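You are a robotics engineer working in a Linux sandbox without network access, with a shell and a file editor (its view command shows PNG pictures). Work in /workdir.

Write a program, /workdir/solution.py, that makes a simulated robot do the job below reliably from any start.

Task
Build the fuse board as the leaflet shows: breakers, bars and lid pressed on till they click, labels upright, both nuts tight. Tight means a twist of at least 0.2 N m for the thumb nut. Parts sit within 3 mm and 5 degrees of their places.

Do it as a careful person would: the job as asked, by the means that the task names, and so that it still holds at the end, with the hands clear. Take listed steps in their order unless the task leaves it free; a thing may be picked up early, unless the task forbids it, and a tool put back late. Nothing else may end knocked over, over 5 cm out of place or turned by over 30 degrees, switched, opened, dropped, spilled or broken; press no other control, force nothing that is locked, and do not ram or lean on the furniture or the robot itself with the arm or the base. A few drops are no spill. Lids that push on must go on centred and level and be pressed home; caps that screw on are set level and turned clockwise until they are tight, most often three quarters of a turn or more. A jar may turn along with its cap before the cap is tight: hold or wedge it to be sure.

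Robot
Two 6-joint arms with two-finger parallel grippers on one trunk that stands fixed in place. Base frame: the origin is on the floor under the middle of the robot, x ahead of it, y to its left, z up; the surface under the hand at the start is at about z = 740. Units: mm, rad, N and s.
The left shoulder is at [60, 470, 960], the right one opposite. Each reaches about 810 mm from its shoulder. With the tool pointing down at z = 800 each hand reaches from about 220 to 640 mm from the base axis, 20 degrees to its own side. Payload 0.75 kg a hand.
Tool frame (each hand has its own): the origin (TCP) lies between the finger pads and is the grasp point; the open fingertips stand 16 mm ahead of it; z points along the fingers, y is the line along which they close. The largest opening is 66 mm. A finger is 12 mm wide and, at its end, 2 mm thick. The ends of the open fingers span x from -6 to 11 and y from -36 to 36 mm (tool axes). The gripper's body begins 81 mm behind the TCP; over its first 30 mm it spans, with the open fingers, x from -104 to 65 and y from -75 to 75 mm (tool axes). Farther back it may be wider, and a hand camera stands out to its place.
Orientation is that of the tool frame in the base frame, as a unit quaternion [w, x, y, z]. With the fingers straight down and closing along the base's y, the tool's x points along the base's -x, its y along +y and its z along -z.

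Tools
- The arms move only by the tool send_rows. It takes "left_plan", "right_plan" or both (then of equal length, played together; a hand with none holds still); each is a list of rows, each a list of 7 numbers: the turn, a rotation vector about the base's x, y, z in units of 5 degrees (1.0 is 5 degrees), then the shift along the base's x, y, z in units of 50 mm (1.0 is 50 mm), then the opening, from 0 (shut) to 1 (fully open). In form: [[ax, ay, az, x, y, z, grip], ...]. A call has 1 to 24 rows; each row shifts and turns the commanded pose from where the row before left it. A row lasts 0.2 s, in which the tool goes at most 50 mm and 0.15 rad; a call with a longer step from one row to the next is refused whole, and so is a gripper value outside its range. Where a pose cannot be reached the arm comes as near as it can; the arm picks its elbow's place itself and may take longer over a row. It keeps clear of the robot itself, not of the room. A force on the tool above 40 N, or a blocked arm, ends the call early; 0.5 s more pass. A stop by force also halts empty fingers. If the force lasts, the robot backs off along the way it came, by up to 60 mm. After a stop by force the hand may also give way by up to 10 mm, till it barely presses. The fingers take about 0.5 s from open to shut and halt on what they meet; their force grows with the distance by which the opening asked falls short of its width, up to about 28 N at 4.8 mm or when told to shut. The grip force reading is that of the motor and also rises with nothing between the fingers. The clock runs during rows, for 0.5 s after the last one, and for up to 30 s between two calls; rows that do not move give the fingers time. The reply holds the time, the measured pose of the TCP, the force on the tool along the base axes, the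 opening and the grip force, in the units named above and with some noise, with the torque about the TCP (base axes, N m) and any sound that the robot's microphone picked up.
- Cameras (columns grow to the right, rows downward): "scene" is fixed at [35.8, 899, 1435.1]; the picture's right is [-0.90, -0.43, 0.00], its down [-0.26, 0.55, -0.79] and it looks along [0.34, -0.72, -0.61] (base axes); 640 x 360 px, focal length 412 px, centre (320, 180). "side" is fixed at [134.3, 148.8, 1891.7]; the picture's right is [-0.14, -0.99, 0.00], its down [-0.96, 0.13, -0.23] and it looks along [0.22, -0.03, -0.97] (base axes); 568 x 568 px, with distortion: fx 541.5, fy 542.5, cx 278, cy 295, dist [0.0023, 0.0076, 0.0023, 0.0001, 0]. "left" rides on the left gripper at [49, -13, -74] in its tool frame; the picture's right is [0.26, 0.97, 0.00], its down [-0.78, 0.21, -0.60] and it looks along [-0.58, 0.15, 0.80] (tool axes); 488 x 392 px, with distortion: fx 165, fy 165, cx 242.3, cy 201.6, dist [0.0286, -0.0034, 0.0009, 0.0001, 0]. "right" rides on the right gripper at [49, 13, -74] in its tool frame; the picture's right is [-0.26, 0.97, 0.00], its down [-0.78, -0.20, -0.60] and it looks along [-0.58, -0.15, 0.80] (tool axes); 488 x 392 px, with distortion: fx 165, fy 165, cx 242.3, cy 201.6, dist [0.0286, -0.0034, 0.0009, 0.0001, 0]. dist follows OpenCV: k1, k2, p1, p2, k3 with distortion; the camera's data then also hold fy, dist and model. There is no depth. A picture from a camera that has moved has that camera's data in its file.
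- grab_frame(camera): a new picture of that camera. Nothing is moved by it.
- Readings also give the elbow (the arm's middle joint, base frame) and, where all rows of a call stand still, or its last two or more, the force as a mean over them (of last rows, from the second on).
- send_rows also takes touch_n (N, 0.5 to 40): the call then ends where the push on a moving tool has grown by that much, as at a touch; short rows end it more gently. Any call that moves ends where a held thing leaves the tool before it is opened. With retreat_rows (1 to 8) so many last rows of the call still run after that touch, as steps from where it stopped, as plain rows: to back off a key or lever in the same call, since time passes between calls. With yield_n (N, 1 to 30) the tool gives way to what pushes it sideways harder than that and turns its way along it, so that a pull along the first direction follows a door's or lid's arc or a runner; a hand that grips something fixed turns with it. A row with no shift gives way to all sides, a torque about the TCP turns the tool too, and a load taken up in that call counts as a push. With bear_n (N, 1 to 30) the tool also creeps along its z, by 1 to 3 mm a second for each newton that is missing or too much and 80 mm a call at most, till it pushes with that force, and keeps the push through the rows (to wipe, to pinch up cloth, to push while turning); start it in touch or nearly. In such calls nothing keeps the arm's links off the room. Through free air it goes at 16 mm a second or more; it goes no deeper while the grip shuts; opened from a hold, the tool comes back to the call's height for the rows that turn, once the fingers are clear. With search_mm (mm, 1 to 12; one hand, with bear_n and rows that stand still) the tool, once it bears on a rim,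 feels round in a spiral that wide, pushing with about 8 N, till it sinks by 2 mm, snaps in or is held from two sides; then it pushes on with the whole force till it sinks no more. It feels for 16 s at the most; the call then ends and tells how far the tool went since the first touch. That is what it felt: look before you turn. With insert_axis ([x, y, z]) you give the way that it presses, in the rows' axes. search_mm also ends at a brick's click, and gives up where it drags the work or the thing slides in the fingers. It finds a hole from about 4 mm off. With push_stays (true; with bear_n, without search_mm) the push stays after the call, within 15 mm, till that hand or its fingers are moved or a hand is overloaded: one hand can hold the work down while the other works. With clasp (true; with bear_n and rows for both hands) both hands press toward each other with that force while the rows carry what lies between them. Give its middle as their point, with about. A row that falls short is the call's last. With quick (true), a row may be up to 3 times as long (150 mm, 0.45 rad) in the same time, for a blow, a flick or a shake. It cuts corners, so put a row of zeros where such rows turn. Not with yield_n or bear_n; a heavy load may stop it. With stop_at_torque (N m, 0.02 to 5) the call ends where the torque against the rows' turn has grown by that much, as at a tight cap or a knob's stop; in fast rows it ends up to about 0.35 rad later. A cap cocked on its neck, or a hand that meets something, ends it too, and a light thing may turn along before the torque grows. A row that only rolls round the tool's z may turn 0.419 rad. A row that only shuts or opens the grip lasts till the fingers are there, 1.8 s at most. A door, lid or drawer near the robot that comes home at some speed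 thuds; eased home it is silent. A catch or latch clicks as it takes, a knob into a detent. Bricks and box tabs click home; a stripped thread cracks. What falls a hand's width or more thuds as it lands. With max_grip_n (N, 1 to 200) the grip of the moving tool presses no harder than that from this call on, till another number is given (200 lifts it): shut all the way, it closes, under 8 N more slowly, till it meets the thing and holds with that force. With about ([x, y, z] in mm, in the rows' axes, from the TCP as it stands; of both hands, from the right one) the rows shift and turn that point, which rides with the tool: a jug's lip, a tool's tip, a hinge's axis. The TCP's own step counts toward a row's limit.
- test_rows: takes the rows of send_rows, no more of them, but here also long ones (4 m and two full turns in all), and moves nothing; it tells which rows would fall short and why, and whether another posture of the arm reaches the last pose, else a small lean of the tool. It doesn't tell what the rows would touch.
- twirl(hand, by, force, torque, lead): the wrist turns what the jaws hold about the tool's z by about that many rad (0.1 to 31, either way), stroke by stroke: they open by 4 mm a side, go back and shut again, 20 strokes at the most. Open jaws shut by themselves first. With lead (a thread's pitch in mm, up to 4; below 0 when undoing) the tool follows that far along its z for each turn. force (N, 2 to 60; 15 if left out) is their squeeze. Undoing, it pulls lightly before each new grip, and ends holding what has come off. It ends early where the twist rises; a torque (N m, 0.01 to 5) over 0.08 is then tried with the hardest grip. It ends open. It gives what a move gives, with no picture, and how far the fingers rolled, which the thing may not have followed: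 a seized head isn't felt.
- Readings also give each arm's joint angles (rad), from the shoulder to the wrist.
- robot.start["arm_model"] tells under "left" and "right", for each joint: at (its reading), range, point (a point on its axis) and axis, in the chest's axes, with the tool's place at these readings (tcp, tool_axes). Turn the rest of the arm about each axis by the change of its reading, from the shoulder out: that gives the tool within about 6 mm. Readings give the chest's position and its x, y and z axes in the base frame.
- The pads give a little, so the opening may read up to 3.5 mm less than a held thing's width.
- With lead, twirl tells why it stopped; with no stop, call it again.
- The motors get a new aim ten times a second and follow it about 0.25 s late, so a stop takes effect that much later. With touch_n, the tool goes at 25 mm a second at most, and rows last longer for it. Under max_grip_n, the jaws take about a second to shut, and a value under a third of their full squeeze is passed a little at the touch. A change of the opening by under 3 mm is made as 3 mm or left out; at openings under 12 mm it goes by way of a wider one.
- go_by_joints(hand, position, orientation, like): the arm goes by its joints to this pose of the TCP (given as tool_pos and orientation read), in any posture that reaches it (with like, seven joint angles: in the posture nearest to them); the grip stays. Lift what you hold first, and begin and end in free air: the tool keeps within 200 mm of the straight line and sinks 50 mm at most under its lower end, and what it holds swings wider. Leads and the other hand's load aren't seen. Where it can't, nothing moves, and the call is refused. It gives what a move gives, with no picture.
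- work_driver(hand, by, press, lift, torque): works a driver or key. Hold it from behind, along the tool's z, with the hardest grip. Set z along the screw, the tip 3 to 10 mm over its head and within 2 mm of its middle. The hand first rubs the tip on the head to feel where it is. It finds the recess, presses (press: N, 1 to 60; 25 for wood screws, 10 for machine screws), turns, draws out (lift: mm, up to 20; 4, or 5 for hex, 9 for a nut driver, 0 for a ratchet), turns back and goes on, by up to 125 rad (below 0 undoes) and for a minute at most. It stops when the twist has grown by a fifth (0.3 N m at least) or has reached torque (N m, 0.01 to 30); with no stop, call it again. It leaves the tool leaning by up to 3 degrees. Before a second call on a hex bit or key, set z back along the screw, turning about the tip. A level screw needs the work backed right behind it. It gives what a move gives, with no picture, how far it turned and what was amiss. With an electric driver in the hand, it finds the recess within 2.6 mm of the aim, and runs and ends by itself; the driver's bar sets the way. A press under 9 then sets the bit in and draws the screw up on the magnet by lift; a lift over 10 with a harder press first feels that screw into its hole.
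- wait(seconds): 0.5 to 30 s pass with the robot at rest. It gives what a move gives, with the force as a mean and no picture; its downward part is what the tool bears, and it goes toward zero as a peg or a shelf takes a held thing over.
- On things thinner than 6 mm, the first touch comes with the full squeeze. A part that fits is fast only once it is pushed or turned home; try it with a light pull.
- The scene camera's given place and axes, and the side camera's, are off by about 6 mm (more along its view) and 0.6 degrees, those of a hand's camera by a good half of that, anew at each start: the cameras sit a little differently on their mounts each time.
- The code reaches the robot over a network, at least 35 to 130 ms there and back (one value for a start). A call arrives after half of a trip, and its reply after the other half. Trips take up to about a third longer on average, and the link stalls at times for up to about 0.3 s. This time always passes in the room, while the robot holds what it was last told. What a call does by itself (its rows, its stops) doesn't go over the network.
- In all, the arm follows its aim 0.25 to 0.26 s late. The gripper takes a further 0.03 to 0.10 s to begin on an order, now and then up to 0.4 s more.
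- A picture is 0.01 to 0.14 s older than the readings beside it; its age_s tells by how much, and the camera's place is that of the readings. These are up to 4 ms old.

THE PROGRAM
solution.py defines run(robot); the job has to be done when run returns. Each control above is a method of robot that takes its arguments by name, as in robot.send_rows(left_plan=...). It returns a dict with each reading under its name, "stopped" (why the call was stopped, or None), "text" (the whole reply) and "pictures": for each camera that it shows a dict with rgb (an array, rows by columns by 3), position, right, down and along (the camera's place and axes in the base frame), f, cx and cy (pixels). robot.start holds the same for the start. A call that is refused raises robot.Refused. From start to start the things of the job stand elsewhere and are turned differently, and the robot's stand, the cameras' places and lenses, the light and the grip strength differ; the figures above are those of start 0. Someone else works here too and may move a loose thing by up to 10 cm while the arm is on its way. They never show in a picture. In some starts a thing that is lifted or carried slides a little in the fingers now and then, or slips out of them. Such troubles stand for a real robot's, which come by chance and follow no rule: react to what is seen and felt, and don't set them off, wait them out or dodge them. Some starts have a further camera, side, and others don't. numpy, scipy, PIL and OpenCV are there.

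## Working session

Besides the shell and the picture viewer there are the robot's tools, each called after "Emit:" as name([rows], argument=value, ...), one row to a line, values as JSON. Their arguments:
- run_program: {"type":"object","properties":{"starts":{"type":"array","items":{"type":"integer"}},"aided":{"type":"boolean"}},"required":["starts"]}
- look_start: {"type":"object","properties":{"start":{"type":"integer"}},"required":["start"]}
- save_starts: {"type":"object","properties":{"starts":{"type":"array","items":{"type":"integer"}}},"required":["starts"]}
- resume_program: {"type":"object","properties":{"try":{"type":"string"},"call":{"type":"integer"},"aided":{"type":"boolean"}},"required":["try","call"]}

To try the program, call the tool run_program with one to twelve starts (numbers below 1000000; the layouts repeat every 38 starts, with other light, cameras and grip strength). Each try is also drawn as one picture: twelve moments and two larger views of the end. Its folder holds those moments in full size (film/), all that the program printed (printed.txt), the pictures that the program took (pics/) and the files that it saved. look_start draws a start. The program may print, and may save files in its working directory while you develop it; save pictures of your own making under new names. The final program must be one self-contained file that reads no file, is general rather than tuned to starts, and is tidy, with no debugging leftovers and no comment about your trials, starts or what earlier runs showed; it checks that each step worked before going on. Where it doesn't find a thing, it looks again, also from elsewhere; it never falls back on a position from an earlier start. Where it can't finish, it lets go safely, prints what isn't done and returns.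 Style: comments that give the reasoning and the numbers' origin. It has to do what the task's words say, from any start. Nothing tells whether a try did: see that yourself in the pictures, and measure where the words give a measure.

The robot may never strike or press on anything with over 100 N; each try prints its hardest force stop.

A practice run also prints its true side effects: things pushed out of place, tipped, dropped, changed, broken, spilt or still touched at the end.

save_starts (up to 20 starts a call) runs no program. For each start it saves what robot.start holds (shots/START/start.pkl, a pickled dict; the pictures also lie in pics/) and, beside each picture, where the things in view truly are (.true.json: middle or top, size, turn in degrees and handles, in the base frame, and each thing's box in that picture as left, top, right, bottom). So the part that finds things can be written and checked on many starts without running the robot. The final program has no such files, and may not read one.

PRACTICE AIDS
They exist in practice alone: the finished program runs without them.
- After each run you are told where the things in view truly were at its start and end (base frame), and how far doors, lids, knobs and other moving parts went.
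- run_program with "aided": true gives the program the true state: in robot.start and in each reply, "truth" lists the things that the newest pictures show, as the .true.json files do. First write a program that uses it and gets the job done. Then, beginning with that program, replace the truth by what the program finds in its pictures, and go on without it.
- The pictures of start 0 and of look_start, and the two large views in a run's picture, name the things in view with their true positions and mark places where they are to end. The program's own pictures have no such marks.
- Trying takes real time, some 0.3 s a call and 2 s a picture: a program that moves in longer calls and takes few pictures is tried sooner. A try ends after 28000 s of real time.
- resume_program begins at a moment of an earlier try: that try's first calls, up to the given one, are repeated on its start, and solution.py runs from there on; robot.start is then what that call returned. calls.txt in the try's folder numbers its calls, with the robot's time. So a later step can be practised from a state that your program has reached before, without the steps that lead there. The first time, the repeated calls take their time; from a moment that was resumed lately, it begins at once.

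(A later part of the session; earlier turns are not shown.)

```bash
cd /workdir && cat src/30_sight.py
```

```text
# ---------------------------------------------------------------- pictures

class Frame:
    """A pose that is fixed to a parent's, or to the housing's if it has none."""

    def __init__(self, local=None, parent=None):
        self.local, self.parent = local, parent

    @property
    def T(self):
        return self.local if self.parent is None else self.parent.T @ self.local

    @property
    def mean(self):
        """All that a correction changes."""
        return self.local

    @mean.setter
    def mean(self, value):
        self.local = value

    def correct(self, step):
        self.local = nudged(self.local, step)

    def twists(self):
        """How each number of a correction moves this frame: the shift at the origin and the turn, by columns."""
        axes = np.eye(3) if self.parent is None else self.parent.T[:3, :3]
        return np.block([[axes, np.cross(self.T[:3, 3], axes.T).T], [np.zeros((3, 3)), axes]])


class Thing(Frame):
    """A frame with a shape. It is plain if that shape is exact, so that edges which pass behind it are of use."""

    def __init__(self, kind, local=None, parent=None, plain=True):
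        super().__init__(local, parent)
        self.kind, self.shape, self.plain = kind, SHAPES[kind], plain

    @property
    def middle(self):
        return place(self.T, self.shape.middle)


def camera_pose(picture):
    """Where a picture's camera is said to be in the base frame, with x to the right, y down and z along."""
    axes = np.array([picture['right'], picture['down'], picture['along']], float).T
    return pose(Rotation.from_matrix(axes).as_matrix(), picture['position'])


class View:
    """One picture, with the frame of its camera and the things that only this picture shows: the fingers."""

    def __init__(self, picture, camera, gain, riders=()):
        self.raw = np.asarray(picture['rgb'], np.uint8)
        self.height, self.width = self.raw.shape[:2]
        self.camera, self.riders = camera, list(riders)
        self.f = np.array([picture['f'], picture.get('fy', picture['f'])], float)
        self.centre = np.array([picture['cx'], picture['cy']], float)
        self.dist = np.array(picture.get('dist', np.zeros(5)), float)
        self.balance(gain)

    @property
    def T(self):
        return self.camera.T

    def balance(self, gain):
        self.gain = np.asarray(gain, np.float32)
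        self.image = cv2.GaussianBlur(self.raw * self.gain, (0, 0), 0.6)

    def freeze(self):
        """Pins the camera and its riders where they are now, so that the picture stays of use later."""
        self.camera = Frame(self.T)
        self.riders = [Thing(rider.kind, rider.T, plain=False) for rider in self.riders]

    def pixels(self, points):
        """Pixels of points in the camera's frame; those far out of view stay out of it."""
        xy = points[..., :2] / np.maximum(points[..., 2:], 1e-3)
        x, y = xy[..., 0], xy[..., 1]
        k1, k2, p1, p2, k3 = self.dist.tolist()
        xx, yy = np.minimum(x * x, 4.5), np.minimum(y * y, 4.5)
        r2 = np.minimum(xx + yy, 4.5)
        radial = 1 + r2 * (k1 + r2 * (k2 + r2 * k3))
        skew = 2 * np.clip(x * y, -2.25, 2.25)
        (fx, fy), (cx, cy) = self.f.tolist(), self.centre.tolist()
        return np.stack([(x * radial + p1 * skew + p2 * (r2 + 2 * xx)) * fx + cx,
                         (y * radial + p2 * skew + p1 * (r2 + 2 * yy)) * fy + cy], -1)

    def project(self, points):
        return self.pixels(place(inv(self.T), points))

    def slopes(self, pixels):
        """The rays through pixels, as x / z and y / z."""
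        K = np.array([[self.f[0], 0, self.centre[0]], [0, self.f[1], self.centre[1]], [0, 0, 1]])
        return cv2.undistortPoints(np.asarray(pixels, float).reshape(-1, 1, 2), K, self.dist)[:, 0]

    def shows(self, pixels, margin=3):
        u, v = pixels[..., 0], pixels[..., 1]
        return (u >= margin) & (v >= margin) & (u <= self.width - 1 - margin) & (v <= self.height - 1 - margin)

    def read(self, pixels, image=None):
        """Interpolated values at an array (rows, columns, 2) of pixels."""
        return cv2.remap(self.image if image is None else image, pixels.astype(np.float32), None,
                         cv2.INTER_LINEAR, borderMode=cv2.BORDER_REPLICATE)

    def cast_of(self, things):
        """(thing, pose in the camera's frame) for the riders and for those things whose place is known."""
        back = inv(self.T)
        return [(thing, back @ thing.T) for thing in [*things, *self.riders] if thing.local is not None]

    def render(self, things, stride):
        """Pixels of a grid, and the depth, colour and shaded tone that the things should have there."""
        grid = np.stack(np.meshgrid(np.arange(0, self.width, stride), np.arange(0, self.height, stride)), -1)
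        depth, _, colour, normal = trace(self.cast_of(things), self.slopes(grid))
        shape = grid.shape[:2]
        return grid, depth.reshape(shape), colour.reshape(shape), self.tones(colour, normal).reshape(*shape, 3)

    def tones(self, colour, normal):
        """Light comes from above: an upright face has about 0.55 of the brightness of a level one."""
        return RGB[colour] * (0.55 + 0.45 * np.clip(normal @ self.T[2, :3], -0.3, 1))[..., None]


def trace(cast, slopes):
    """Depth, index in the cast (-1 for none), colour and normal of what each ray meets first."""
    slopes = slopes.astype(np.float32)
    rays = np.c_[slopes, np.ones(len(slopes), np.float32)]
    depth = np.full(len(rays), np.inf, np.float32)
    who, colour = np.full(len(rays), -1), np.zeros(len(rays), int)
    normal = np.zeros((len(rays), 3), np.float32)
    for index, (thing, T) in enumerate(cast):
        shape = thing.shape
        corners = place(T, shape.boxes)
        flat = corners[..., :2] / np.maximum(corners[..., 2:], 0.1)
        low, high = flat.min(1), flat.max(1)
        ahead = corners[..., 2] > 0.1
        # A piece that reaches behind the camera may show anywhere, one wholly behind it nowhere.
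        low[~ahead.all(1)], high[~ahead.all(1)] = -9, 9
        low[~ahead.any(1)], high[~ahead.any(1)] = 9, -9
        near = np.flatnonzero(((slopes > low.min(0)) & (slopes < high.max(0))).all(1))
        x, y = slopes[near, :1], slopes[near, 1:]
        ray, piece = np.nonzero((x > low[:, 0]) & (x < high[:, 0]) & (y > low[:, 1]) & (y < high[:, 1]))
        ray = near[ray]
        normals = shape.planes[..., :3] @ T[:3, :3].T.astype(np.float32)
        offsets = normals @ T[:3, 3].astype(np.float32) - shape.planes[..., 3]
        for group, faces in ((shape.count[piece] <= 6, 6), (shape.count[piece] > 6, MOST_FACES)):
            r, p = ray[group], piece[group]
            if not len(r):
                continue
            rate = np.einsum('kfi,ki->kf', normals[p, :faces], rays[r])
            reach = offsets[p, :faces] / np.where(np.abs(rate) < 1e-9, 1e-9, rate)
            entry = np.where(rate < 0, reach, -np.inf)
            face, enter = entry.argmax(1), entry.max(1)
            hits = np.flatnonzero((enter < np.where(rate >= 0, reach, np.inf).min(1)) & (enter > 0)
                                  & (enter < depth[r]))
            hits = hits[np.argsort(-enter[hits])]       # the nearest hit is written last
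            r, p = r[hits], p[hits]
            depth[r], who[r], colour[r], normal[r] = enter[hits], index, shape.colour[p], normals[p, face[hits]]
    return depth, who, colour, normal


class Edges:
    """The points on the edges of the sought things that a view should show, and the step in colour at each."""

    def __init__(self, view, things, sought):
        self.view = view
        cast = view.cast_of(things)
        self.cast = [thing for thing, _ in cast]
        found = [(np.zeros(0, int), np.zeros(0, int), np.zeros((0, 3)), np.zeros((0, 3)), np.zeros(0))]
        for index, (thing, T) in enumerate(cast):
            if thing not in sought:
                continue
            shape = thing.shape
            points, eye = place(T, shape.points), inv(T)[:3, 3] - shape.points
            front1, front2 = dot(shape.n1, eye) > 0, dot(shape.n2, eye) > 0
            along = shape.along @ T[:3, :3].T
            run = (along[:, :2] - points[:, :2] * along[:, 2:] / np.maximum(points[:, 2:], 1))
            span = norm(run, axis=1) * shape.lengths * view.f[0] / np.maximum(points[:, 2], 1)
            # Points closer than 2.5 px tell the same, so they are thinned, evenly by the golden ratio.
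            spaced = np.arange(len(span)) * 0.618034 % 1 < span / 2.5
            keep = np.flatnonzero(np.where(shape.smooth, front1 != front2, front1 | front2 | shape.hollow)
                                  & spaced & (points[:, 2] > 8) & view.shows(view.pixels(points)))
            found.append((np.full(len(keep), index), keep, points[keep], along[keep], span[keep]))
        who, sample, points, along, span = (np.concatenate(column) for column in zip(*found))
        slopes = points[:, :2] / points[:, 2:]
        across = unit(along[:, :2] - slopes * along[:, 2:])[:, ::-1] * (-1, 1)
        aside = across * 1.0 / view.f[0]
        depth, met, colour, normal = (a.reshape(3, len(who), *a.shape[1:]) for a in
                                      trace(cast, np.vstack([slopes, slopes - aside, slopes + aside])))
        tones = view.tones(colour[1:], normal[1:])
        step = tones[1] - tones[0]
        plain = np.array([t.plain for t in self.cast] + [True])[met[1:]]
        hidden = np.minimum(depth[1], depth[2]) < points[:, 2] * 0.85
        crease = (dot(normal[1], normal[2]) < 0.8) | (np.abs(np.minimum(depth[1], 9e3) - depth[2]) > 6)
        # What lies behind all known things may have any colour, but is at least brighter than a black one.
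        sure = (norm(step, axis=1) > 28) & ((met[1:] >= 0).all(0) | (colour[1:] == COLOUR['black']).any(0))
        sure &= (colour[1:] != COLOUR['mirror']).all(0)
        keep = ((depth[0] > points[:, 2] - 0.6) & ((met[1] == who) | (met[2] == who)) & (sure | crease)
                & (plain | (met[1:] == who)).all(0) & ~hidden)
        self.who, self.sample = who[keep], sample[keep]
        self.expected = np.where(sure[:, None], unit(step), 0)[keep]
        self.sure = sure[keep]
        same = colour[1] == colour[2]
        self.trust = (np.where(same, np.where(sure, 0.5, 0.2), 1.0) * np.where(sure | same, 1, 0.4))[keep]
        self.local, self.heading = np.zeros((2, len(self.who), 3))
        for index in np.unique(self.who):
            mine, shape = self.who == index, self.cast[index].shape
            self.local[mine], self.heading[mine] = shape.points[self.sample[mine]], shape.along[self.sample[mine]]

    def now(self):
        """The points and their edges' directions in the camera's frame, at the present poses."""
        back = inv(self.view.T)
        T = np.array([back @ thing.T for thing in self.cast])[self.who]
        return (np.einsum('kij,kj->ki', T[:, :3, :3], self.local) + T[:, :3, 3],
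                np.einsum('kij,kj->ki', T[:, :3, :3], self.heading))

    def aim(self):
        """Where the points should show, and the directions along and across their edges there."""
        points, along = self.now()
        start = self.view.pixels(points)
        tangent = unit(self.view.pixels(points + along * 0.2) - start)
        self.across = tangent[:, ::-1] * (-1, 1)
        return points, start, tangent

    def match(self, spread):
        """Looks across each edge, about spread px far, for the strongest near step of the right colour."""
        view = self.view
        _, start, tangent = self.aim()
        self.target, self.weight = start, np.zeros(len(start))
        if not len(start):
            return
        spread = np.broadcast_to(spread, len(start))[:, None]
        reach = np.ceil(1.3 * spread.max())
        offsets = np.arange(-reach - 1, reach + 1.1, 0.5)
        line = start[:, None] + offsets[:, None] * self.across[:, None]
        profile = sum(view.read(line + tangent[:, None] * k) for k in (-1.2, 0, 1.2)) / 3
        change = profile[:, 2:] - profile[:, :-2]
        size = np.sqrt(dot(change, change))
        towards = dot(change, self.expected[:, None])
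        strength = np.where(self.sure[:, None], towards * np.clip(towards / (size + 1e-6), 0, 1) ** 2, size)
        # Steps count relative to the brightness, so that a dark edge can stand beside a bright one.
        level = np.sqrt(profile[:, 1:-1] @ np.full(3, 1 / 3) + 20) / 11
        middle, offsets = strength[:, 1:-1], offsets[2:-2]
        peak = ((middle >= strength[:, :-2]) & (middle > strength[:, 2:]) & view.shows(line[:, 2:-2], 1)
                & (np.abs(offsets) <= 1.4 * spread))
        merit = np.sqrt(np.clip(middle / level[:, 1:-1], 0, 30)) * np.exp(-0.5 * (offsets / spread) ** 2)
        best = np.where(peak, merit, 0).argmax(1)
        k = np.arange(len(best))
        left, top, right = strength[k, best], strength[k, best + 1], strength[k, best + 2]
        shift = offsets[best] + 0.25 * np.clip((left - right) / np.minimum(left - 2 * top + right, -1e-6), -1, 1)
        self.target = start + shift[:, None] * self.across
        # Grain makes steps of up to about 3 grey levels a pixel; from 10 on an edge is beyond doubt.
        self.weight = self.trust * peak[k, best] * np.clip((top / level[k, best + 1] - 3) / 7, 0, 1)

    def errors(self):
        """Each point's distance in px from its match, and how a twist of its thing changes that."""
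        points, T = self.now()[0], self.view.T
        pull = self.across * self.view.f
        pull = np.c_[pull, -dot(pull, points[:, :2]) / points[:, 2]] / points[:, 2:] @ T[:3, :3].T
        return (dot(self.view.pixels(points) - self.target, self.across),
                np.c_[pull, np.cross(place(T, points), pull)])

    def agreement(self, thing):
        """How much edge of a thing should show, and how much of it is found within about a pixel."""
        if not len(self.who) or thing not in self.cast:
            return np.zeros(2)
        mine = self.who == self.cast.index(thing)
        return np.array([self.trust[mine].sum(),
                         self.weight[mine] @ np.exp(-0.5 * (self.errors()[0][mine] / 0.8) ** 2)])

    def contrast(self, moves, blur):
        """For each move of all points in the camera's frame: how well their steps show in the blurred picture."""
        view, points = self.view, self.aim()[0]
        some = np.flatnonzero(self.sure)
        some = some[::len(some) // 260 + 1]
        soft = cv2.GaussianBlur(view.image, (0, 0), blur)
        pixels, aside = view.pixels(place(moves, points[some]).astype(np.float32)), self.across[some] * blur
        change = view.read(pixels + aside, soft) - view.read(pixels - aside, soft)
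        towards = dot(change, self.expected[some])
        clear = np.tanh(towards / 50) * (towards ** 2 / (dot(change, change) + 1))
        return (clear * view.shows(pixels)) @ self.trust[some] / max(self.trust[some].sum(), 1e-6)
```

```bash
cd /workdir && cat src/47_find.py; cat dev/h.py dev/mock.py dev/mk.py dev/ed.py dev/lg.sh
```

```text
# ---------------------------------------------------------------- finding the parts

# How far a paint's hue strays, as a share of its brightness. Metals mirror their surroundings.
STRAY = np.array([{'mat': .02, 'smoke': .03, 'wood': .04, 'white': .03, 'grey': .03, 'steel': .04, 'brass': .09,
                   'copper': .09}.get(name, .06) for name in PAINT], np.float32)
# The least and most brightness of a face that looks up and of one that doesn't, as shares of its paint's.
SHADES = np.log([[{'brass': (.4, 1.7), 'copper': (.55, 1.5), 'mat': (.55, 1.2), 'smoke': (.8, 1.15),
                   'black': (.4, 1.7)}.get(name, (.68, 1.3)) for name in PAINT],
                 [{'brass': (.3, 1.3), 'smoke': (.65, 1.05), 'black': (.25, 1.2)}.get(name, (.3, .95))
                  for name in PAINT]]).astype(np.float32)
# The ways in which a part can rest on the flat, as turns from upright.
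UPRIGHT, ON_SIDE, ON_BACK = [np.eye(3)], [rot(X * np.pi / 2), rot(X * -np.pi / 2)], [rot(X * np.pi)]
ON_END = [rot(Y * np.pi / 2), rot(Y * -np.pi / 2)]
RESTS = {'grommet': UPRIGHT + ON_END[:1], 'neutral': UPRIGHT + ON_END[:1], 'earth': UPRIGHT + ON_END[:1],
         'sleeve': UPRIGHT + ON_SIDE[:1], 'nut': UPRIGHT, 'cover': UPRIGHT, 'lid': UPRIGHT,
         'comb': UPRIGHT + ON_END[1:] + [rot(Y * 54 * DEG)], **{kind: UPRIGHT + ON_SIDE for kind in MODULES}}
# And those that a part only comes to by a fall.
MISHAPS = {'grommet': ON_SIDE[:1], 'neutral': ON_SIDE[:1] + ON_BACK, 'earth': ON_SIDE[:1] + ON_BACK, 'sleeve': [],
           'nut': ON_SIDE[:1], 'cover': [], 'lid': ON_END[:1], 'comb': ON_BACK, **{kind: ON_END for kind in MODULES}}
# The paint by which each kind is first picked out.
TELLTALE = {'grommet': 'black', 'neutral': 'blue', 'earth': 'green', 'sleeve': 'black', 'nut': 'brass',
            'comb': 'copper', 'cover': 'white', 'lid': 'smoke', **{k: sort[1] for k, sort in MODULES.items()}}
# Poses that look much like a part's true one: a module turned about, the comb off by a tooth, the lid off along.
HALF_TURN = pose(rot(Z * np.pi))
LOOK_ALIKES = {'comb': [pose(p=Y * y) for y in (-18, 18)], 'lid': [pose(p=Y * y) for y in (-10, 10)],
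               **{kind: [HALF_TURN] for kind in MODULES if kind != 'blank'}}
# The large and plain come first, so that a small part isn't seen in a piece or a shadow of another.
TIERS = (['cover'], ['main', 'trip', 'orange', 'blue', 'green'], ['blank'], ['comb', 'neutral', 'earth'], ['nut'],
         ['grommet', 'sleeve'], ['lid'])


class Relief:
    """The height of the table and of some things on it, on a grid of 1 mm that reaches from trunk to leaflet."""

    def __init__(self, things):
        self.corner = np.array([-440, -640])
        self.map = np.full((760, 1320), MAT[2][0], np.float32)
        pieces = [place(thing.T, corners) for thing in things
                  for corners, solid in zip(thing.shape.corners, thing.shape.solid) if solid]
        for corners in sorted(pieces, key=lambda corners: corners[:, 2].max()):
            outline = cv2.convexHull(((corners[:, :2] - self.corner)[:, ::-1] * 16).astype(np.int32))
            cv2.fillConvexPoly(self.map, outline, corners[:, 2].max(), cv2.LINE_4, 4)

    def cells(self, points):
        return tuple(np.clip(points[..., k] - self.corner[k] + 0.5, 0, self.map.shape[k] - 1).astype(np.int32)
                     for k in (0, 1))

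    def under(self, points):
        return self.map[self.cells(points)]

    def level(self, shape, poses):
        return np.ptp(self.under(place(poses, shape.skin)), axis=-1) < 1

    def settle(self, shape, rests, poses):
        """Poses let down till the shape touches. On level ground it also falls into the nearest way of resting."""
        ups = np.array(rests)[:, 2]
        up = np.einsum('kij,kj->ki', poses[:, :3, :3], ups[(poses[:, 2, :3] @ ups.T).argmax(1)])
        turn = unit(np.cross(up, Z)) * (np.arccos(np.clip(up[:, 2], -1, 1)) * self.level(shape, poses))[:, None]
        poses = nudged(poses @ pose(p=shape.middle), np.c_[0 * turn, turn]) @ pose(p=-shape.middle)
        points = place(poses, shape.skin)
        return shifted(poses, Z * (self.under(points) - points[..., 2]).max(-1)[:, None])


def pixel_worth(depth):
    """A close view tells more than a far one, but far less than its many pixels would have it."""
    return np.minimum(depth / 250, 1) ** 1.5


class Evidence:
    """For every second pixel of a view: the log likelihood of each paint, on a face that looks up or not."""

    def __init__(self, view):
        self.view, self.layers = view, {}
        grid = np.stack(np.meshgrid(np.arange(0, view.width, 2), np.arange(0, view.height, 2)), -1)
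        self.columns, self.slopes = grid.shape[1], view.slopes(grid)
        self.pixels = view.image[::2, ::2].reshape(-1, 3)
        self.burnt = (view.raw[::2, ::2].max(2) > 245).ravel()
        self.likely = np.stack([self.likelihood(paint, k) for k, paint in enumerate(RGB)], 1)
        # What lies beyond the known things may have any colour, and so may a nut's side, which mirrors the ground.
        self.likely[:, [COLOUR['none'], COLOUR['mirror']]] = -1
        self.bare = self.likely[:, COLOUR['smoke']].copy()
        # The lid lets half of the light through.
        self.over_wood = self.likelihood(RGB[COLOUR['smoke']] + (RGB[COLOUR['wood']] - RGB[COLOUR['mat']]) / 2,
                                         COLOUR['smoke'])

    def likelihood(self, paint, k):
        along, bright = self.pixels @ unit(paint), norm(self.pixels, axis=1)
        stray = (STRAY[k] + 0.1 * self.burnt).astype(np.float32)
        hue = (bright ** 2 - along ** 2) / (2.5 + stray * bright) ** 2
        shade = np.log((along + 1) / norm(paint))
        low, high = SHADES[:, k, :1], SHADES[:, k, 1:]
        beyond = (np.maximum(low - shade, 0) + np.maximum(shade - high, 0)) / 0.15
        # A paint that strays further claims each colour less. A few pixels fit nothing: glints, print, edges.
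        return np.log(np.exp(-0.5 * (hue + beyond ** 2)) * (0.04 / stray) + 0.04)

    def layer(self, thing, T):
        """The pixels that a thing covers at a pose in the camera's frame, with its depth and paint at each."""
        depth, who, colour, normal = trace([(thing, T)], self.slopes)
        hit = np.flatnonzero(who == 0)
        return hit, depth[hit], colour[hit] + len(RGB) * (normal[hit] @ self.view.T[2, :3] < 0.7)

    def explain(self, things):
        """Notes the depth of the known things and how well their paints fit, pixel by pixel."""
        count = len(self.slopes)
        self.depth, paint = np.full(count, np.inf, np.float32), np.zeros(count, int)
        for thing, T in self.view.cast_of(things):
            if thing not in self.layers or np.abs(self.layers[thing][0] - T).max() > 0.002:
                self.layers[thing] = T, *self.layer(thing, T)
            _, hit, depth, paints = self.layers[thing]
            nearer = depth < self.depth[hit]
            self.depth[hit[nearer]], paint[hit[nearer]] = depth[nearer], paints[nearer]
            if thing.kind == 'table':
                self.likely[:, COLOUR['smoke']] = np.where(paint == COLOUR['wood'], self.over_wood, self.bare)
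        self.fits = self.likely.reshape(-1, count)[paint, np.arange(count)]

    def judge(self, thing):
        """How much better the picture is explained with a part than without, and the area that it shows; then
        both for its telltale paint alone."""
        hit, depth, paints = self.layer(thing, inv(self.view.T) @ thing.T)
        worth = 4 * pixel_worth(depth) * (depth < self.depth[hit] + 1)
        better = worth * (self.likely.reshape(-1, len(self.fits))[paints, hit] - self.fits[hit])
        telling = paints % len(RGB) == COLOUR[TELLTALE[thing.kind]]
        return better.sum(), worth.sum(), better @ telling, worth @ telling

    def weigh(self, shape, poses):
        """The same for a shape at many poses, roughly: from the spots on its faces."""
        T = (inv(self.view.T) @ poses).astype(np.float32)
        gain, shown = np.zeros((2, len(T)))
        middle = place(T, shape.middle)
        reach = shape.radius * self.view.f[0] / np.maximum(middle[:, 2], 1)
        some = np.flatnonzero((middle[:, 2] > 10) & self.view.shows(self.view.pixels(middle), -1.5 * reach))
        T, turns = T[some], T[some, :3, :3].swapaxes(1, 2)
        spots = shape.spots.astype(np.float32) @ turns + T[:, None, :3, 3]
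        slant = -dot(shape.facing.astype(np.float32) @ turns, spots)
        which, spot = np.nonzero((slant > 0) & (spots[..., 2] > 10))
        spots, slant = spots[which, spot], slant[which, spot]
        pixels = self.view.pixels(spots)
        inside = self.view.shows(pixels, 1.5)
        u, v = (pixels / 2 + 0.5).astype(int).T * inside
        index = v * self.columns + u
        area = (shape.areas[spot] * slant * self.view.f[0] ** 2 / spots[:, 2] ** 3
                * (inside & (spots[:, 2] < self.depth[index] + 3)))
        aside = (poses[some, 2, :3] @ shape.facing.T)[which, spot] < 0.7
        better = self.likely[aside.astype(int), shape.tints[spot], index] - self.fits[index]
        worth = area * pixel_worth(spots[:, 2])
        gain[some], shown[some] = np.bincount(which, worth * better, len(T)), np.bincount(which, worth, len(T))
        return gain, shown

    def seeds(self, colour, count):
        """Rays through pixels that this paint fits better than the known things do, and where they meet those."""
        better = self.likely[:, COLOUR[colour]].max(0) - self.fits
        better = cv2.erode(better.reshape(-1, self.columns), np.ones((2, 2))).ravel()
        some = np.flatnonzero((better > 1) & np.isfinite(self.depth) & (self.depth > 95))
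        some = dice.permutation(some)[:count]
        rays = np.c_[self.slopes[some], np.ones(len(some))] @ self.view.T[:3, :3].T
        return rays, self.view.T[2, 3] + rays[:, 2] * self.depth[some]


class Search:
    """Seeks parts in some views by their paint, among the things that are known."""

    def __init__(self, scene, evidence, fallen=False):
        self.scene, self.evidence, self.relief = scene, evidence, Relief(scene.built)
        self.rests = {kind: RESTS[kind] + MISHAPS[kind] * fallen for kind in RESTS}

    def explain(self, things):
        for e in self.evidence:
            e.explain(things)

    def weigh(self, kind, poses):
        return sum(np.array(e.weigh(SHAPES[kind], poses)) for e in self.evidence)

    def judge(self, thing):
        return sum(np.array(e.judge(thing)) for e in self.evidence)

    def trials(self, kind, count):
        """Resting poses that put a spot of the kind's telltale paint on a pixel of that paint."""
        shape, poses = SHAPES[kind], [np.zeros((0, 4, 4))]
        marks = shape.spots[shape.tints == COLOUR[TELLTALE[kind]]]
        for e in self.evidence:
            rays, grounds = e.seeds(TELLTALE[kind], count)
            if not len(rays):
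                continue
            rays, grounds = (np.repeat(a, min(count // len(a), 30), 0) for a in (rays, grounds))
            R = spin(2, dice.uniform(0, 7, len(rays))) @ dice.choice(self.rests[kind], len(rays))
            T = pose(R, Z * (np.clip(grounds, -8, 80) - (R @ shape.hull.T)[:, 2].min(1))[:, None])
            mark, eye = place(T, dice.choice(marks, len(rays))[:, None])[:, 0], e.view.T[:3, 3]
            poses.append(shifted(T, eye + rays * ((mark[:, 2] - eye[2]) / rays[:, 2])[:, None] - mark))
        poses = np.vstack(poses)
        x, y, _ = place(poses, shape.middle).T
        return poses[(x > TABLE[0][0] - 10) & (x < 170) & (y > TABLE[1][0]) & (y < TABLE[1][1])]

    def polish(self, kind, poses):
        """The resting pose near the given ones that explains the pictures best."""
        shape, rests = SHAPES[kind], self.rests[kind]
        centre, back = pose(p=shape.middle), pose(p=-shape.middle)

        def settle(middles):
            return self.relief.settle(shape, rests, middles @ back) @ centre

        def score(middles):
            # Of two poses that fit alike, the one that tips less is the likelier.
            gain, shown = self.weigh(kind, middles @ back)
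            return gain - 0.15 * shown * np.arccos(np.clip(middles[:, 2, :3] @ np.array(rests)[:, 2].T, -1, 1)).min(1)

        tip, step = min(10, 300 / shape.radius), 3 + shape.radius / 15
        middles = climb(score, settle(poses @ centre), spreads((step, step, 0), (tip, tip, 14)), 3, 10, 14, settle)
        return climb(score, middles[:30], spreads((2.5, 2.5, 0), (tip, tip, 5)), 4, 5, 20, settle)[0] @ back

    def offers(self, kind, places):
        """Poses for a part of this kind at so many likely places."""
        shape, found = SHAPES[kind], []
        poses = self.trials(kind, 2000 // (len(self.evidence) + 1) + 400)
        if len(poses):
            poses = poses[np.argsort(-self.weigh(kind, poses)[0])]
        for _ in range(places):
            if not len(poses):
                break
            near = norm(place(poses - poses[0], shape.middle), axis=1) < max(0.55 * shape.radius, 24)
            # Each way of resting is tried by itself, or the first to fit well would crowd out a better one.
            rest = (poses[:, 2, :3] @ np.array(self.rests[kind])[:, 2].T).argmax(1)
            found += [Thing(kind, self.polish(kind, poses[near & (rest == k)][:40])) for k in np.unique(rest[near])]
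            poses = poses[~near]
        return found

    def mark(self, thing):
        """How good a find is, or zero if it is none. A clean fit counts for more than a wide one."""
        gain, shown, telling, painted = self.judge(thing)
        if gain < max(0.5 * shown, 100) or telling < 0.3 * painted or self.overlaps(thing.shape, thing.T):
            return 0
        return gain * np.sqrt(gain / shown)

    def overlaps(self, shape, T):
        """Whether a shape at T would reach deep into another thing."""
        core = place(T, shape.middle + 0.6 * (shape.spots - shape.middle))
        return any((thing.shape.outside(place(inv(thing.T), core)) < 0).mean() > 0.15 for thing in self.scene.things)

    def take(self, part, T, least):
        """Puts a part at a pose found by its paint and makes that exact by its edges, if those are there."""
        belief, level = self.scene.belief, self.relief.level(part.shape, T)
        part.local, part.parent = T, self.scene.bench
        for _ in range(3):
            belief.admit(part, spreads((3, 3, 0.3), (0.5, 0.5, 5)) if level else spreads(3, 8))
            edges = belief.fit([e.view for e in self.evidence], self.scene.things, [part], 8, 4)
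            # The edges also fit where the part is taken for its look-alike; the paint tells them apart.
            poses = [part.T] + [part.T @ slip for slip in LOOK_ALIKES.get(part.kind, [])]
            gains = [self.judge(Thing(part.kind, T))[0] for T in poses]
            if not np.argmax(gains):
                break
            part.local = poses[np.argmax(gains)]
        belief.loosen(part, spreads((1, 1, 0.4), (1, 1, 2)) * (1 if level else 2))
        shown, matched = sum(e.agreement(part) for e in edges)
        if matched < (2 * least - 0.7 if part.kind == 'lid' else least) * (shown + 5):
            part.local = None
        return part.local is not None

    def find(self, parts):
        """Places those of the lost parts that the pictures show."""
        # A true find mostly shows over 0.6 of its edges, a false one under 0.5. Less is put up with at last.
        for kinds, least in itertools.product(TIERS, (0.6, 0.52, 0.4)):
            waiting = [part for part in parts if part.kind in kinds and part.local is None]
            if not waiting:
                continue
            self.explain(self.scene.things)
            offers = []
            for kind in sorted({part.kind for part in waiting}):
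                offers += self.offers(kind, 1 + sum(TELLTALE[part.kind] == TELLTALE[kind] for part in waiting))
            for mark, offer in sorted(((self.mark(o), o) for o in offers), key=lambda entry: -entry[0]):
                part = next((part for part in waiting if part.kind == offer.kind and part.local is None), None)
                if part and mark and self.mark(offer) > 0.5 * mark and self.take(part, offer.T, least):
                    self.explain(self.scene.things)
"dev harness: logs, overlays, watchdog, saved states"
import sys,os,time,pickle,signal,traceback,builtins,json;sys.path[:0]=['/workdir/dev','/workdir']
import mk,vw,ov;globals().update(mk.load());sol=sys.modules['sol']
np.set_printoptions(precision=1,suppress=True,linewidth=220)
OUT=None;T0=time.time();R=None;J=None
def log(*a):
    global OUT
    OUT=OUT or open('out.txt','w');builtins.print('%4d'%R.n,*a,file=OUT,flush=True)
def say(*a): log('!!',*a);builtins.print(R.n,*a)
sol.print=say
class Logged:
    def __init__(s,robot,n=0): s.r=robot;s.start=robot.start;s.Refused=robot.Refused;s.log=[];s.n=n;s.pics=0;s.wait_s=0;s.t=0
    def __getattr__(s,name):
        f=getattr(s.r,name)
        def call(**kw):
            t=time.time();r=f(**kw);s.wait_s+=time.time()-t;s.n+=1;s.t=r.get('t',s.t);s.pics+=name=='grab_frame'
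            s.log.append((s.n,name,kw,{k:v for k,v in r.items() if k not in('text','pictures')},{}))
            if name=='grab_frame':
                p=dict(r['pictures'][kw['camera']]);p['rgb']=cv2.imencode('.png',p['rgb'])[1];s.log[-1][4]['pic']=p
            extra=[l[:110] for l in r.get('text','').split('\n') if l and not l.startswith(('t:','left_','right_','chest','left joints allow','right joints allow','stops so far'))]
            if name!='grab_frame' and extra: log('   >>',extra)
            return r
        return call
def wrap(cls,name):
    def deco(f):
        old=getattr(cls,name);setattr(cls,name,lambda *a,**k:f(old,*a,**k))
    return deco
def d6(g): return '%s%s'%(g[:3],g[3:]/DEG)
def lean(T): return int(np.arccos(-T[2,2].clip(-1,1))/DEG+.5)
def off(part,T): return np.r_[part.middle-place(T,part.shape.middle),gap(T,part.T)[3:]]
CTX={'seat':None};SPOT=[]
@wrap(Arm,'send')
def _(old,s,aims,*a,**k):
    q0,a0=s.tool.q.copy(),s.aim.copy()
    try: old(s,aims,*a,**k)
    finally:
        if R.log: R.log[-1][4].update(arm=s.name,q0=q0,a0=a0,aims=aims,q=s.tool.q.copy(),way=s.way.copy(),bias=s.bias.copy(),held=s.hand.held and s.hand.held.kind,step=s.in_step)
@wrap(Arm,'follow')
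def _(old,s,path,*a,**k):
    old(s,path,*a,**k);R.log[-1][4].update(wanted=path[-1],by=sys._getframe(2).f_code.co_name)
def where(s):
    p=s.hand.held
    return ' part '+d6(off(p,CTX['seat'].T)) if p and CTX['seat'] else ''
@wrap(Arm,'line')
def _(old,s,*stops,**k):
    old(s,*stops,**k);log('    line err',-gap(s.tool.T,stops[-1])[:3],where(s))
@wrap(Arm,'press')
def _(old,s,T,force,**k):
    old(s,T,force,**k)
    if force: log('    press',force,'F',s.reply[s.name+'_contact_force'],'z %.1f'%s.tool.T[2,3],where(s))
@wrap(Arm,'twist')
def _(old,s,poses,torque):
    r=old(s,poses,torque);log('    twist',r,'%d deg'%(5*len(poses)-5),'lean',lean(poses[0]),'err',-gap(s.tool.T,poses[-1])[:3],'M',np.array(s.reply[s.name+'_wrist_torque'])*10,s.hand.opening);return r
@wrap(Arm,'look')
def _(old,s):
    p=J.in_hand;T=p.T if p and p.local is not None else None;H=s.tool.T;e=old(s);txt=''
    if T is not None:
        a=e.agreement(p);txt='%s %d/%d moved %s'%(p.kind,a[1],a[0],d6(off(p,T)))
    log('   look',s.name[0],'fixed %.2f'%s.scene.share(e),'hand',gap(H,s.tool.T)[:3],txt,where(s))
    os.makedirs('ov',exist_ok=True);cv2.imwrite('ov/%04d.jpg'%R.n,ov.overlay(e.view,e,2)[...,::-1],[1,88]);return e
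@wrap(Job,'pick')
def _(old,s,leg):
    log(' pick',leg.part.kind,leg.hand,'cost %.0f'%leg.cost,'at',leg.part.middle,'tilt',180-lean(leg.start),'w %.0f'%leg.width,'pad',place(leg.grasp,PADS),'lean',lean(leg.start@leg.grasp),'>',lean(leg.goal@leg.grasp),'to',leg.goal[:3,3],leg.last)
    r=old(s,leg);log('    holds',r[0].hand.opening,r[0].reply[r[0].name+'_grasp_force']);return r
@wrap(Job,'insert')
def _(old,s,arm,seat,room):
    CTX['seat']=seat
    try: r=old(s,arm,seat,room);log('  inserted',r);return r
    finally: CTX['seat']=None
for name in('put','thumb','screw','recover','make_room','seek'):
    def f(old,s,*a,name=name,**k): log(' ',name);return old(s,*a,**k)
    wrap(Job,name)(f)
@wrap(Job,'lies_in')
def _(old,s,arm,part,seat,c):
    r=old(s,arm,part,seat,c);log('  lies_in',r,d6(off(part,seat.T)));return r
@wrap(Search,'take')
def _(old,s,part,T,least):
    f=Belief.fit;keep=[]
    def fit(b,*a,**k): keep.append(f(b,*a,**k));return keep[-1]
    Belief.fit=fit
    try: r=old(s,part,T,least)
    finally: Belief.fit=f
    if len(s.evidence)<5:
        L,part.local=part.local,part.local if r else T;a=sum(e.agreement(part) for e in keep[-1]);j=s.judge(part)
        log('    take',part.kind,r,part.middle,'%d/%d'%(a[1],a[0]),'gain %d/%d'%(j[0],j[1]),d6(off(part,T)));part.local=L
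    return r
@wrap(Job,'survey')
def _(old,s):
    old(s);log('base',s.scene.base.T[:3,3],' | '.join('%s %s t%d'%(p.kind,p.middle.round().astype(int).tolist(),180-lean(p.T)) if p.local is not None else p.kind+' LOST' for p in s.scene.parts))
    pickle.dump([(p.kind,p.local) for p in s.scene.parts]+[('base',s.scene.base.local)],open('found.pkl','wb'))
    lost=[p.kind for p in s.scene.parts if p.local is None]
    if lost: say('lost after survey',lost)
def state(s):
    keep=s.robot,s.sky;s.robot=s.sky=None
    for a in s.arms.values(): a.robot=None
    try: os.makedirs('st',exist_ok=True);pickle.dump(s,open('st/%d.pkl'%R.n,'wb'))
    finally:
        s.robot,s.sky=keep
        for a in s.arms.values(): a.robot=s.robot
STOP=[None];TRY=[0];MOST=[99]
class Skip(Exception): pass
@wrap(Job,'advance')
def _(old,s,*a):
    TRY[0]+=1
    if TRY[0]>MOST[0]: raise Skip()
    return old(s,*a)
@wrap(Job,'mount')
def _(old,s,kind,seat):
    if any(p.seat is not None and np.allclose(p.seat.local[:3,3],seat.local[:3,3]) and p.kind==kind for p in s.scene.parts): return True
    if kind==STOP[0]: return False
    state(s);log('==',kind,'t %.0f wall %.0f wait %.0f pics %d'%(R.t,time.time()-T0,R.wait_s,R.pics));TRY[0]=0
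    try: return old(s,kind,seat)
    except Skip: say('SKIPPED',kind);s.recover();return True
def alarm(*a): raise KeyboardInterrupt('watchdog')
def main(robot,limit=3300,resume=None,body=None):
    global R,J
    R=Logged(robot);signal.signal(signal.SIGALRM,alarm);signal.alarm(limit)
    try:
        if resume:
            R.n=int(os.path.basename(resume)[:-4]);J=pickle.load(open(resume,'rb'));J.robot=R;J.survey=lambda:None
            for a in J.arms.values(): a.robot=R
            J.sky=Room(J.scene.hazards+[Thing('clutter',np.eye(4))]);Job.survey=lambda s:None;del J.survey
        else: J=Job(R)
        (body or Job.build)(J)
    except BaseException: say(traceback.format_exc()[-900:])
    finally:
        signal.alarm(0);pickle.dump(R.log,open('log.pkl','wb'));say('end t %.0f wall %.0f wait %.0f pics %d'%(R.t,time.time()-T0,R.wait_s,R.pics))
"kinematic mock: python mock.py layout [faults]"
import sys,os;sys.path.insert(0,'/workdir/dev')
from h import *
import h,lib0
class Mock:
    class Refused(Exception): pass
    def __init__(s,n,faults):
        s.S=Scene();F=pickle.load(open(f'/workdir/dev/found{n}.pkl','rb'));s.S.base.local=F[-1][1];s.faults=faults;s.rng=np.random.default_rng(n)
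        for p,(k,T) in zip(s.S.parts,F): p.local,p.parent=T,s.S.bench;p.home=False;p.turn=0
        st=lib0.load(n);s.cam=st['pictures'];s.t=0;s.arm={}
        for k,hd in s.S.hands.items():
            a=s.arm[k]=Arm(type('r',(),{'start':st}),s.S,k);a.tool.offset=s.rng.normal(0,.015,6)
        s.start={**s.reply(),'pictures':{k:s.pic(k) for k in s.arm}}
    def reply(s,text='',stopped=None):
        r=dict(t=s.t,text=text,stopped=stopped)
        for k,a in s.arm.items(): r.update({k+'_joint angles':np.insert(a.tool.q,2,0),k+'_opening':a.hand.opening,k+'_contact_force':[0,0,0],k+'_wrist_torque':[0,0,0],k+'_grasp_force':0})
        return r
    def pic(s,k):
        hd=s.arm[k].hand;p=dict(s.cam[k]);C=hd.tool.chain(hd.tool.q)[0]@hd.drawn_mount
        p.update(position=C[:3,3],right=C[:3,0],down=C[:3,1],along=C[:3,2]);v=View(p,hd.mount,np.ones(3),hd.fingers())
        p['rgb']=(cv2.GaussianBlur(v.render(s.S.things,1)[3].astype(np.float32),(0,0),.6)+s.rng.normal(0,1,(392,488,3))).clip(0,255).astype(np.uint8);return p
    def grab_frame(s,camera): return {**s.reply(),'pictures':{camera:s.pic(camera)}}
    def go_by_joints(s,hand,position,orientation,like):
        a=s.arm[hand];a.aim=np.delete(like,2);s.step(a);return s.reply()
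    def seat_of(s,p):
        for k,T in SEATS:
            if k==p.kind and norm((p.middle-place(T,p.shape.middle))[:2])<3: return T
    def step(s,a):
        c=a.aim-a.sag(a.tool.q);before=a.tool.T;a.tool.q=np.clip(a.tool.q,c-FRICTION,c+FRICTION);p=a.hand.held;pen=0
        if p is None and a.hand.opening<3:
            for o in s.S.loose:
                if s.seat_of(o) is not None and norm((o.middle-place(a.tool.T,FINGERTIP))[:2])<12: p=o;pen=place(o.T,(0,0,NOSE_TOP if o.kind in MODULES else 2*o.shape.middle[2]))[2]-place(a.tool.T,FINGERTIP)[2]
        elif p:
            T=s.seat_of(p);low=place(p.T,p.shape.hull)[:,2].min()
            floor=-8 if T is None else T[2,3]+(max(7-p.turn/6.28,0) if p.kind=='nut' else 3*(FITS[p.kind].clicks and not p.home))
            pen=floor-low
            if T is None and low<0 and place(before@p.local,p.shape.hull)[:,2].min()>-1: pen=-low
            if T is not None and p.kind=='nut' and pen>-1: p.turn-=gap(before,a.tool.T)[5]
            if p.turn>7*6.28: p.turn=7*6.28;s.stop='the torque grew'
        if pen>0:
            T=shifted(a.tool.T,Z*pen)
            if getattr(s,'touch',0) or pen>3:
                T=pose(T[:3,:3],np.r_[place(before,PADS)[:2]-(T[:3,:3]@PADS)[:2],T[2,3]]) if p.kind=='nut' else before
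            a.tool.q=a.tool.joints(T)
            if pen>12 and FITS[p.kind].clicks and not p.home and s.seat_of(p) is not None: p.home=True;s.text='heard: snap';a.tool.q=a.tool.joints(shifted(a.tool.T,-Z*3))
        s.touch=pen>0
    def drop(s,a,wild=False):
        p=a.hand.held;T=s.seat_of(p);p.local,p.parent,a.hand.held=p.T,s.S.bench,None
        if wild: p.local=pose(rot(s.rng.normal(size=3)),(-170,s.rng.uniform(-300,300),20));T=None
        if T is None or p.T[2,3]>T[2,3]+12: p.local=Relief(s.S.fixed).settle(p.shape,RESTS[p.kind]+MISHAPS[p.kind]+SET_DOWN.get(p.kind,[])+(ON_BACK+ON_SIDE if p.kind in('grommet','nut','sleeve') else []),p.T[None])[0]
        else: p.local=pose(rot(Z*gap(np.eye(4),p.T)[5]),np.r_[T[:2,3],p.T[2,3] if p.kind=='nut' else T[2,3]])
    def send_rows(s,left_plan=None,right_plan=None,**k):
        a=s.arm['left' if left_plan else 'right'];s.text,s.stop='',None;rows=np.array(left_plan or right_plan)
        assert len(rows)<25 and norm(rows[:,3:6],axis=1).max()<=1 and norm(rows[:,:3],axis=1).max()*5*DEG<=.15 and 0<=rows[:,6].min()<=rows[:,6].max()<=1
        for r in rows:
            a.aim=a.tool.solve(nudged(a.tool.chain(a.aim)[0],np.r_[r[3:6]*50,r[:3]*5*DEG]));s.step(a);s.t+=.2;want=r[6]*66
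            if a.hand.held and want>a.hand.opening: s.drop(a)
            if not a.hand.held and want<a.hand.opening:
                for p in s.S.loose:
                    ys=np.arange(-a.hand.opening/2,a.hand.opening/2,.2);hit=ys[p.shape.outside(place(inv(p.T)@a.tool.T,PADS+np.outer(ys,Y)+X))<1.2]
                    if len(hit) and np.ptp(hit)>want+2.4: a.hand.held,a.hand.opening=p,np.ptp(hit)-2.4;p.local,p.parent=shifted(inv(a.tool.T)@p.T,-Y*(hit[0]+hit[-1])/2),a.tool
            if not a.hand.held: a.hand.opening=want
            if s.faults and a.hand.held and norm(r[3:6])>.5 and s.rng.random()<.012*s.faults: s.drop(a,True);s.stop='the held thing left the tool'
            if s.faults and not a.hand.held and norm(r[3:6])>.5 and s.rng.random()<.006*s.faults and h.J.in_hand and h.J.in_hand.local is not None:
                p=min(s.S.loose,key=lambda p:norm(p.middle-h.J.in_hand.middle));T=shifted(p.T,np.r_[s.rng.normal(0,30,2),0])
                if Room([t for t in s.S.things if t is not p]).headroom(place(T,p.shape.skin)*(1,1,0),0,5)==0: p.local=T;log('MOCK moved',p.kind,p.middle)
            if s.stop: a.aim=a.tool.q.copy();break
        return s.reply(s.text,s.stop)
if __name__=='__main__':
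    n=int(sys.argv[1]);d=f'/tmp/mock{n}';os.system(f'rm -rf {d}');os.makedirs(d);os.chdir(d)
    main(Mock(n,float(sys.argv[2]) if len(sys.argv)>2 else 0),int(sys.argv[3]) if len(sys.argv)>3 else 550)
import glob,sys,types
def source(upto='99'):
    return ''.join(open(f).read() for f in sorted(glob.glob('/workdir/src/*.py')) if f.split('/')[-1][:2]<=upto)
def load(upto='99'):
    import types;m=types.ModuleType("sol");sys.modules["sol"]=m;g=m.__dict__
    for f in sorted(glob.glob('/workdir/src/*.py')):
        if f.split('/')[-1][:2]<=upto: exec(compile(open(f).read(),f,'exec'),g)
    return {k:v for k,v in g.items() if not k.startswith("__")}
def sub(f,a,b):
    f='/workdir/src/'+f if '/' not in f else f
    s=open(f).read(); assert s.count(a)==1,(f,a,s.count(a)); open(f,'w').write(s.replace(a,b))
def cut(f,a,b,new):
    f='/workdir/src/'+f if '/' not in f else f
    s=open(f).read(); assert s.count(a)==1,(f,a,s.count(a));i=s.index(a);j=len(s) if b is None else s.index(b,i); open(f,'w').write(s[:i]+new+s[j:])
#!/bin/bash
# lg.sh run from to [width]
sed "s/, 'stops so far[^']*'//; s/'stops so far[^']*',* *//" /workdir/runs/$1/out.txt | grep -v '>> \[\]' | awk -v a=$2 -v b=$3 '$1>=a && $1<=b' | sed 's/  */ /g; s/\[ /[/g; s/ \]/]/g; s/(the readings are.*//' | cut -c1-${4:-170}
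```

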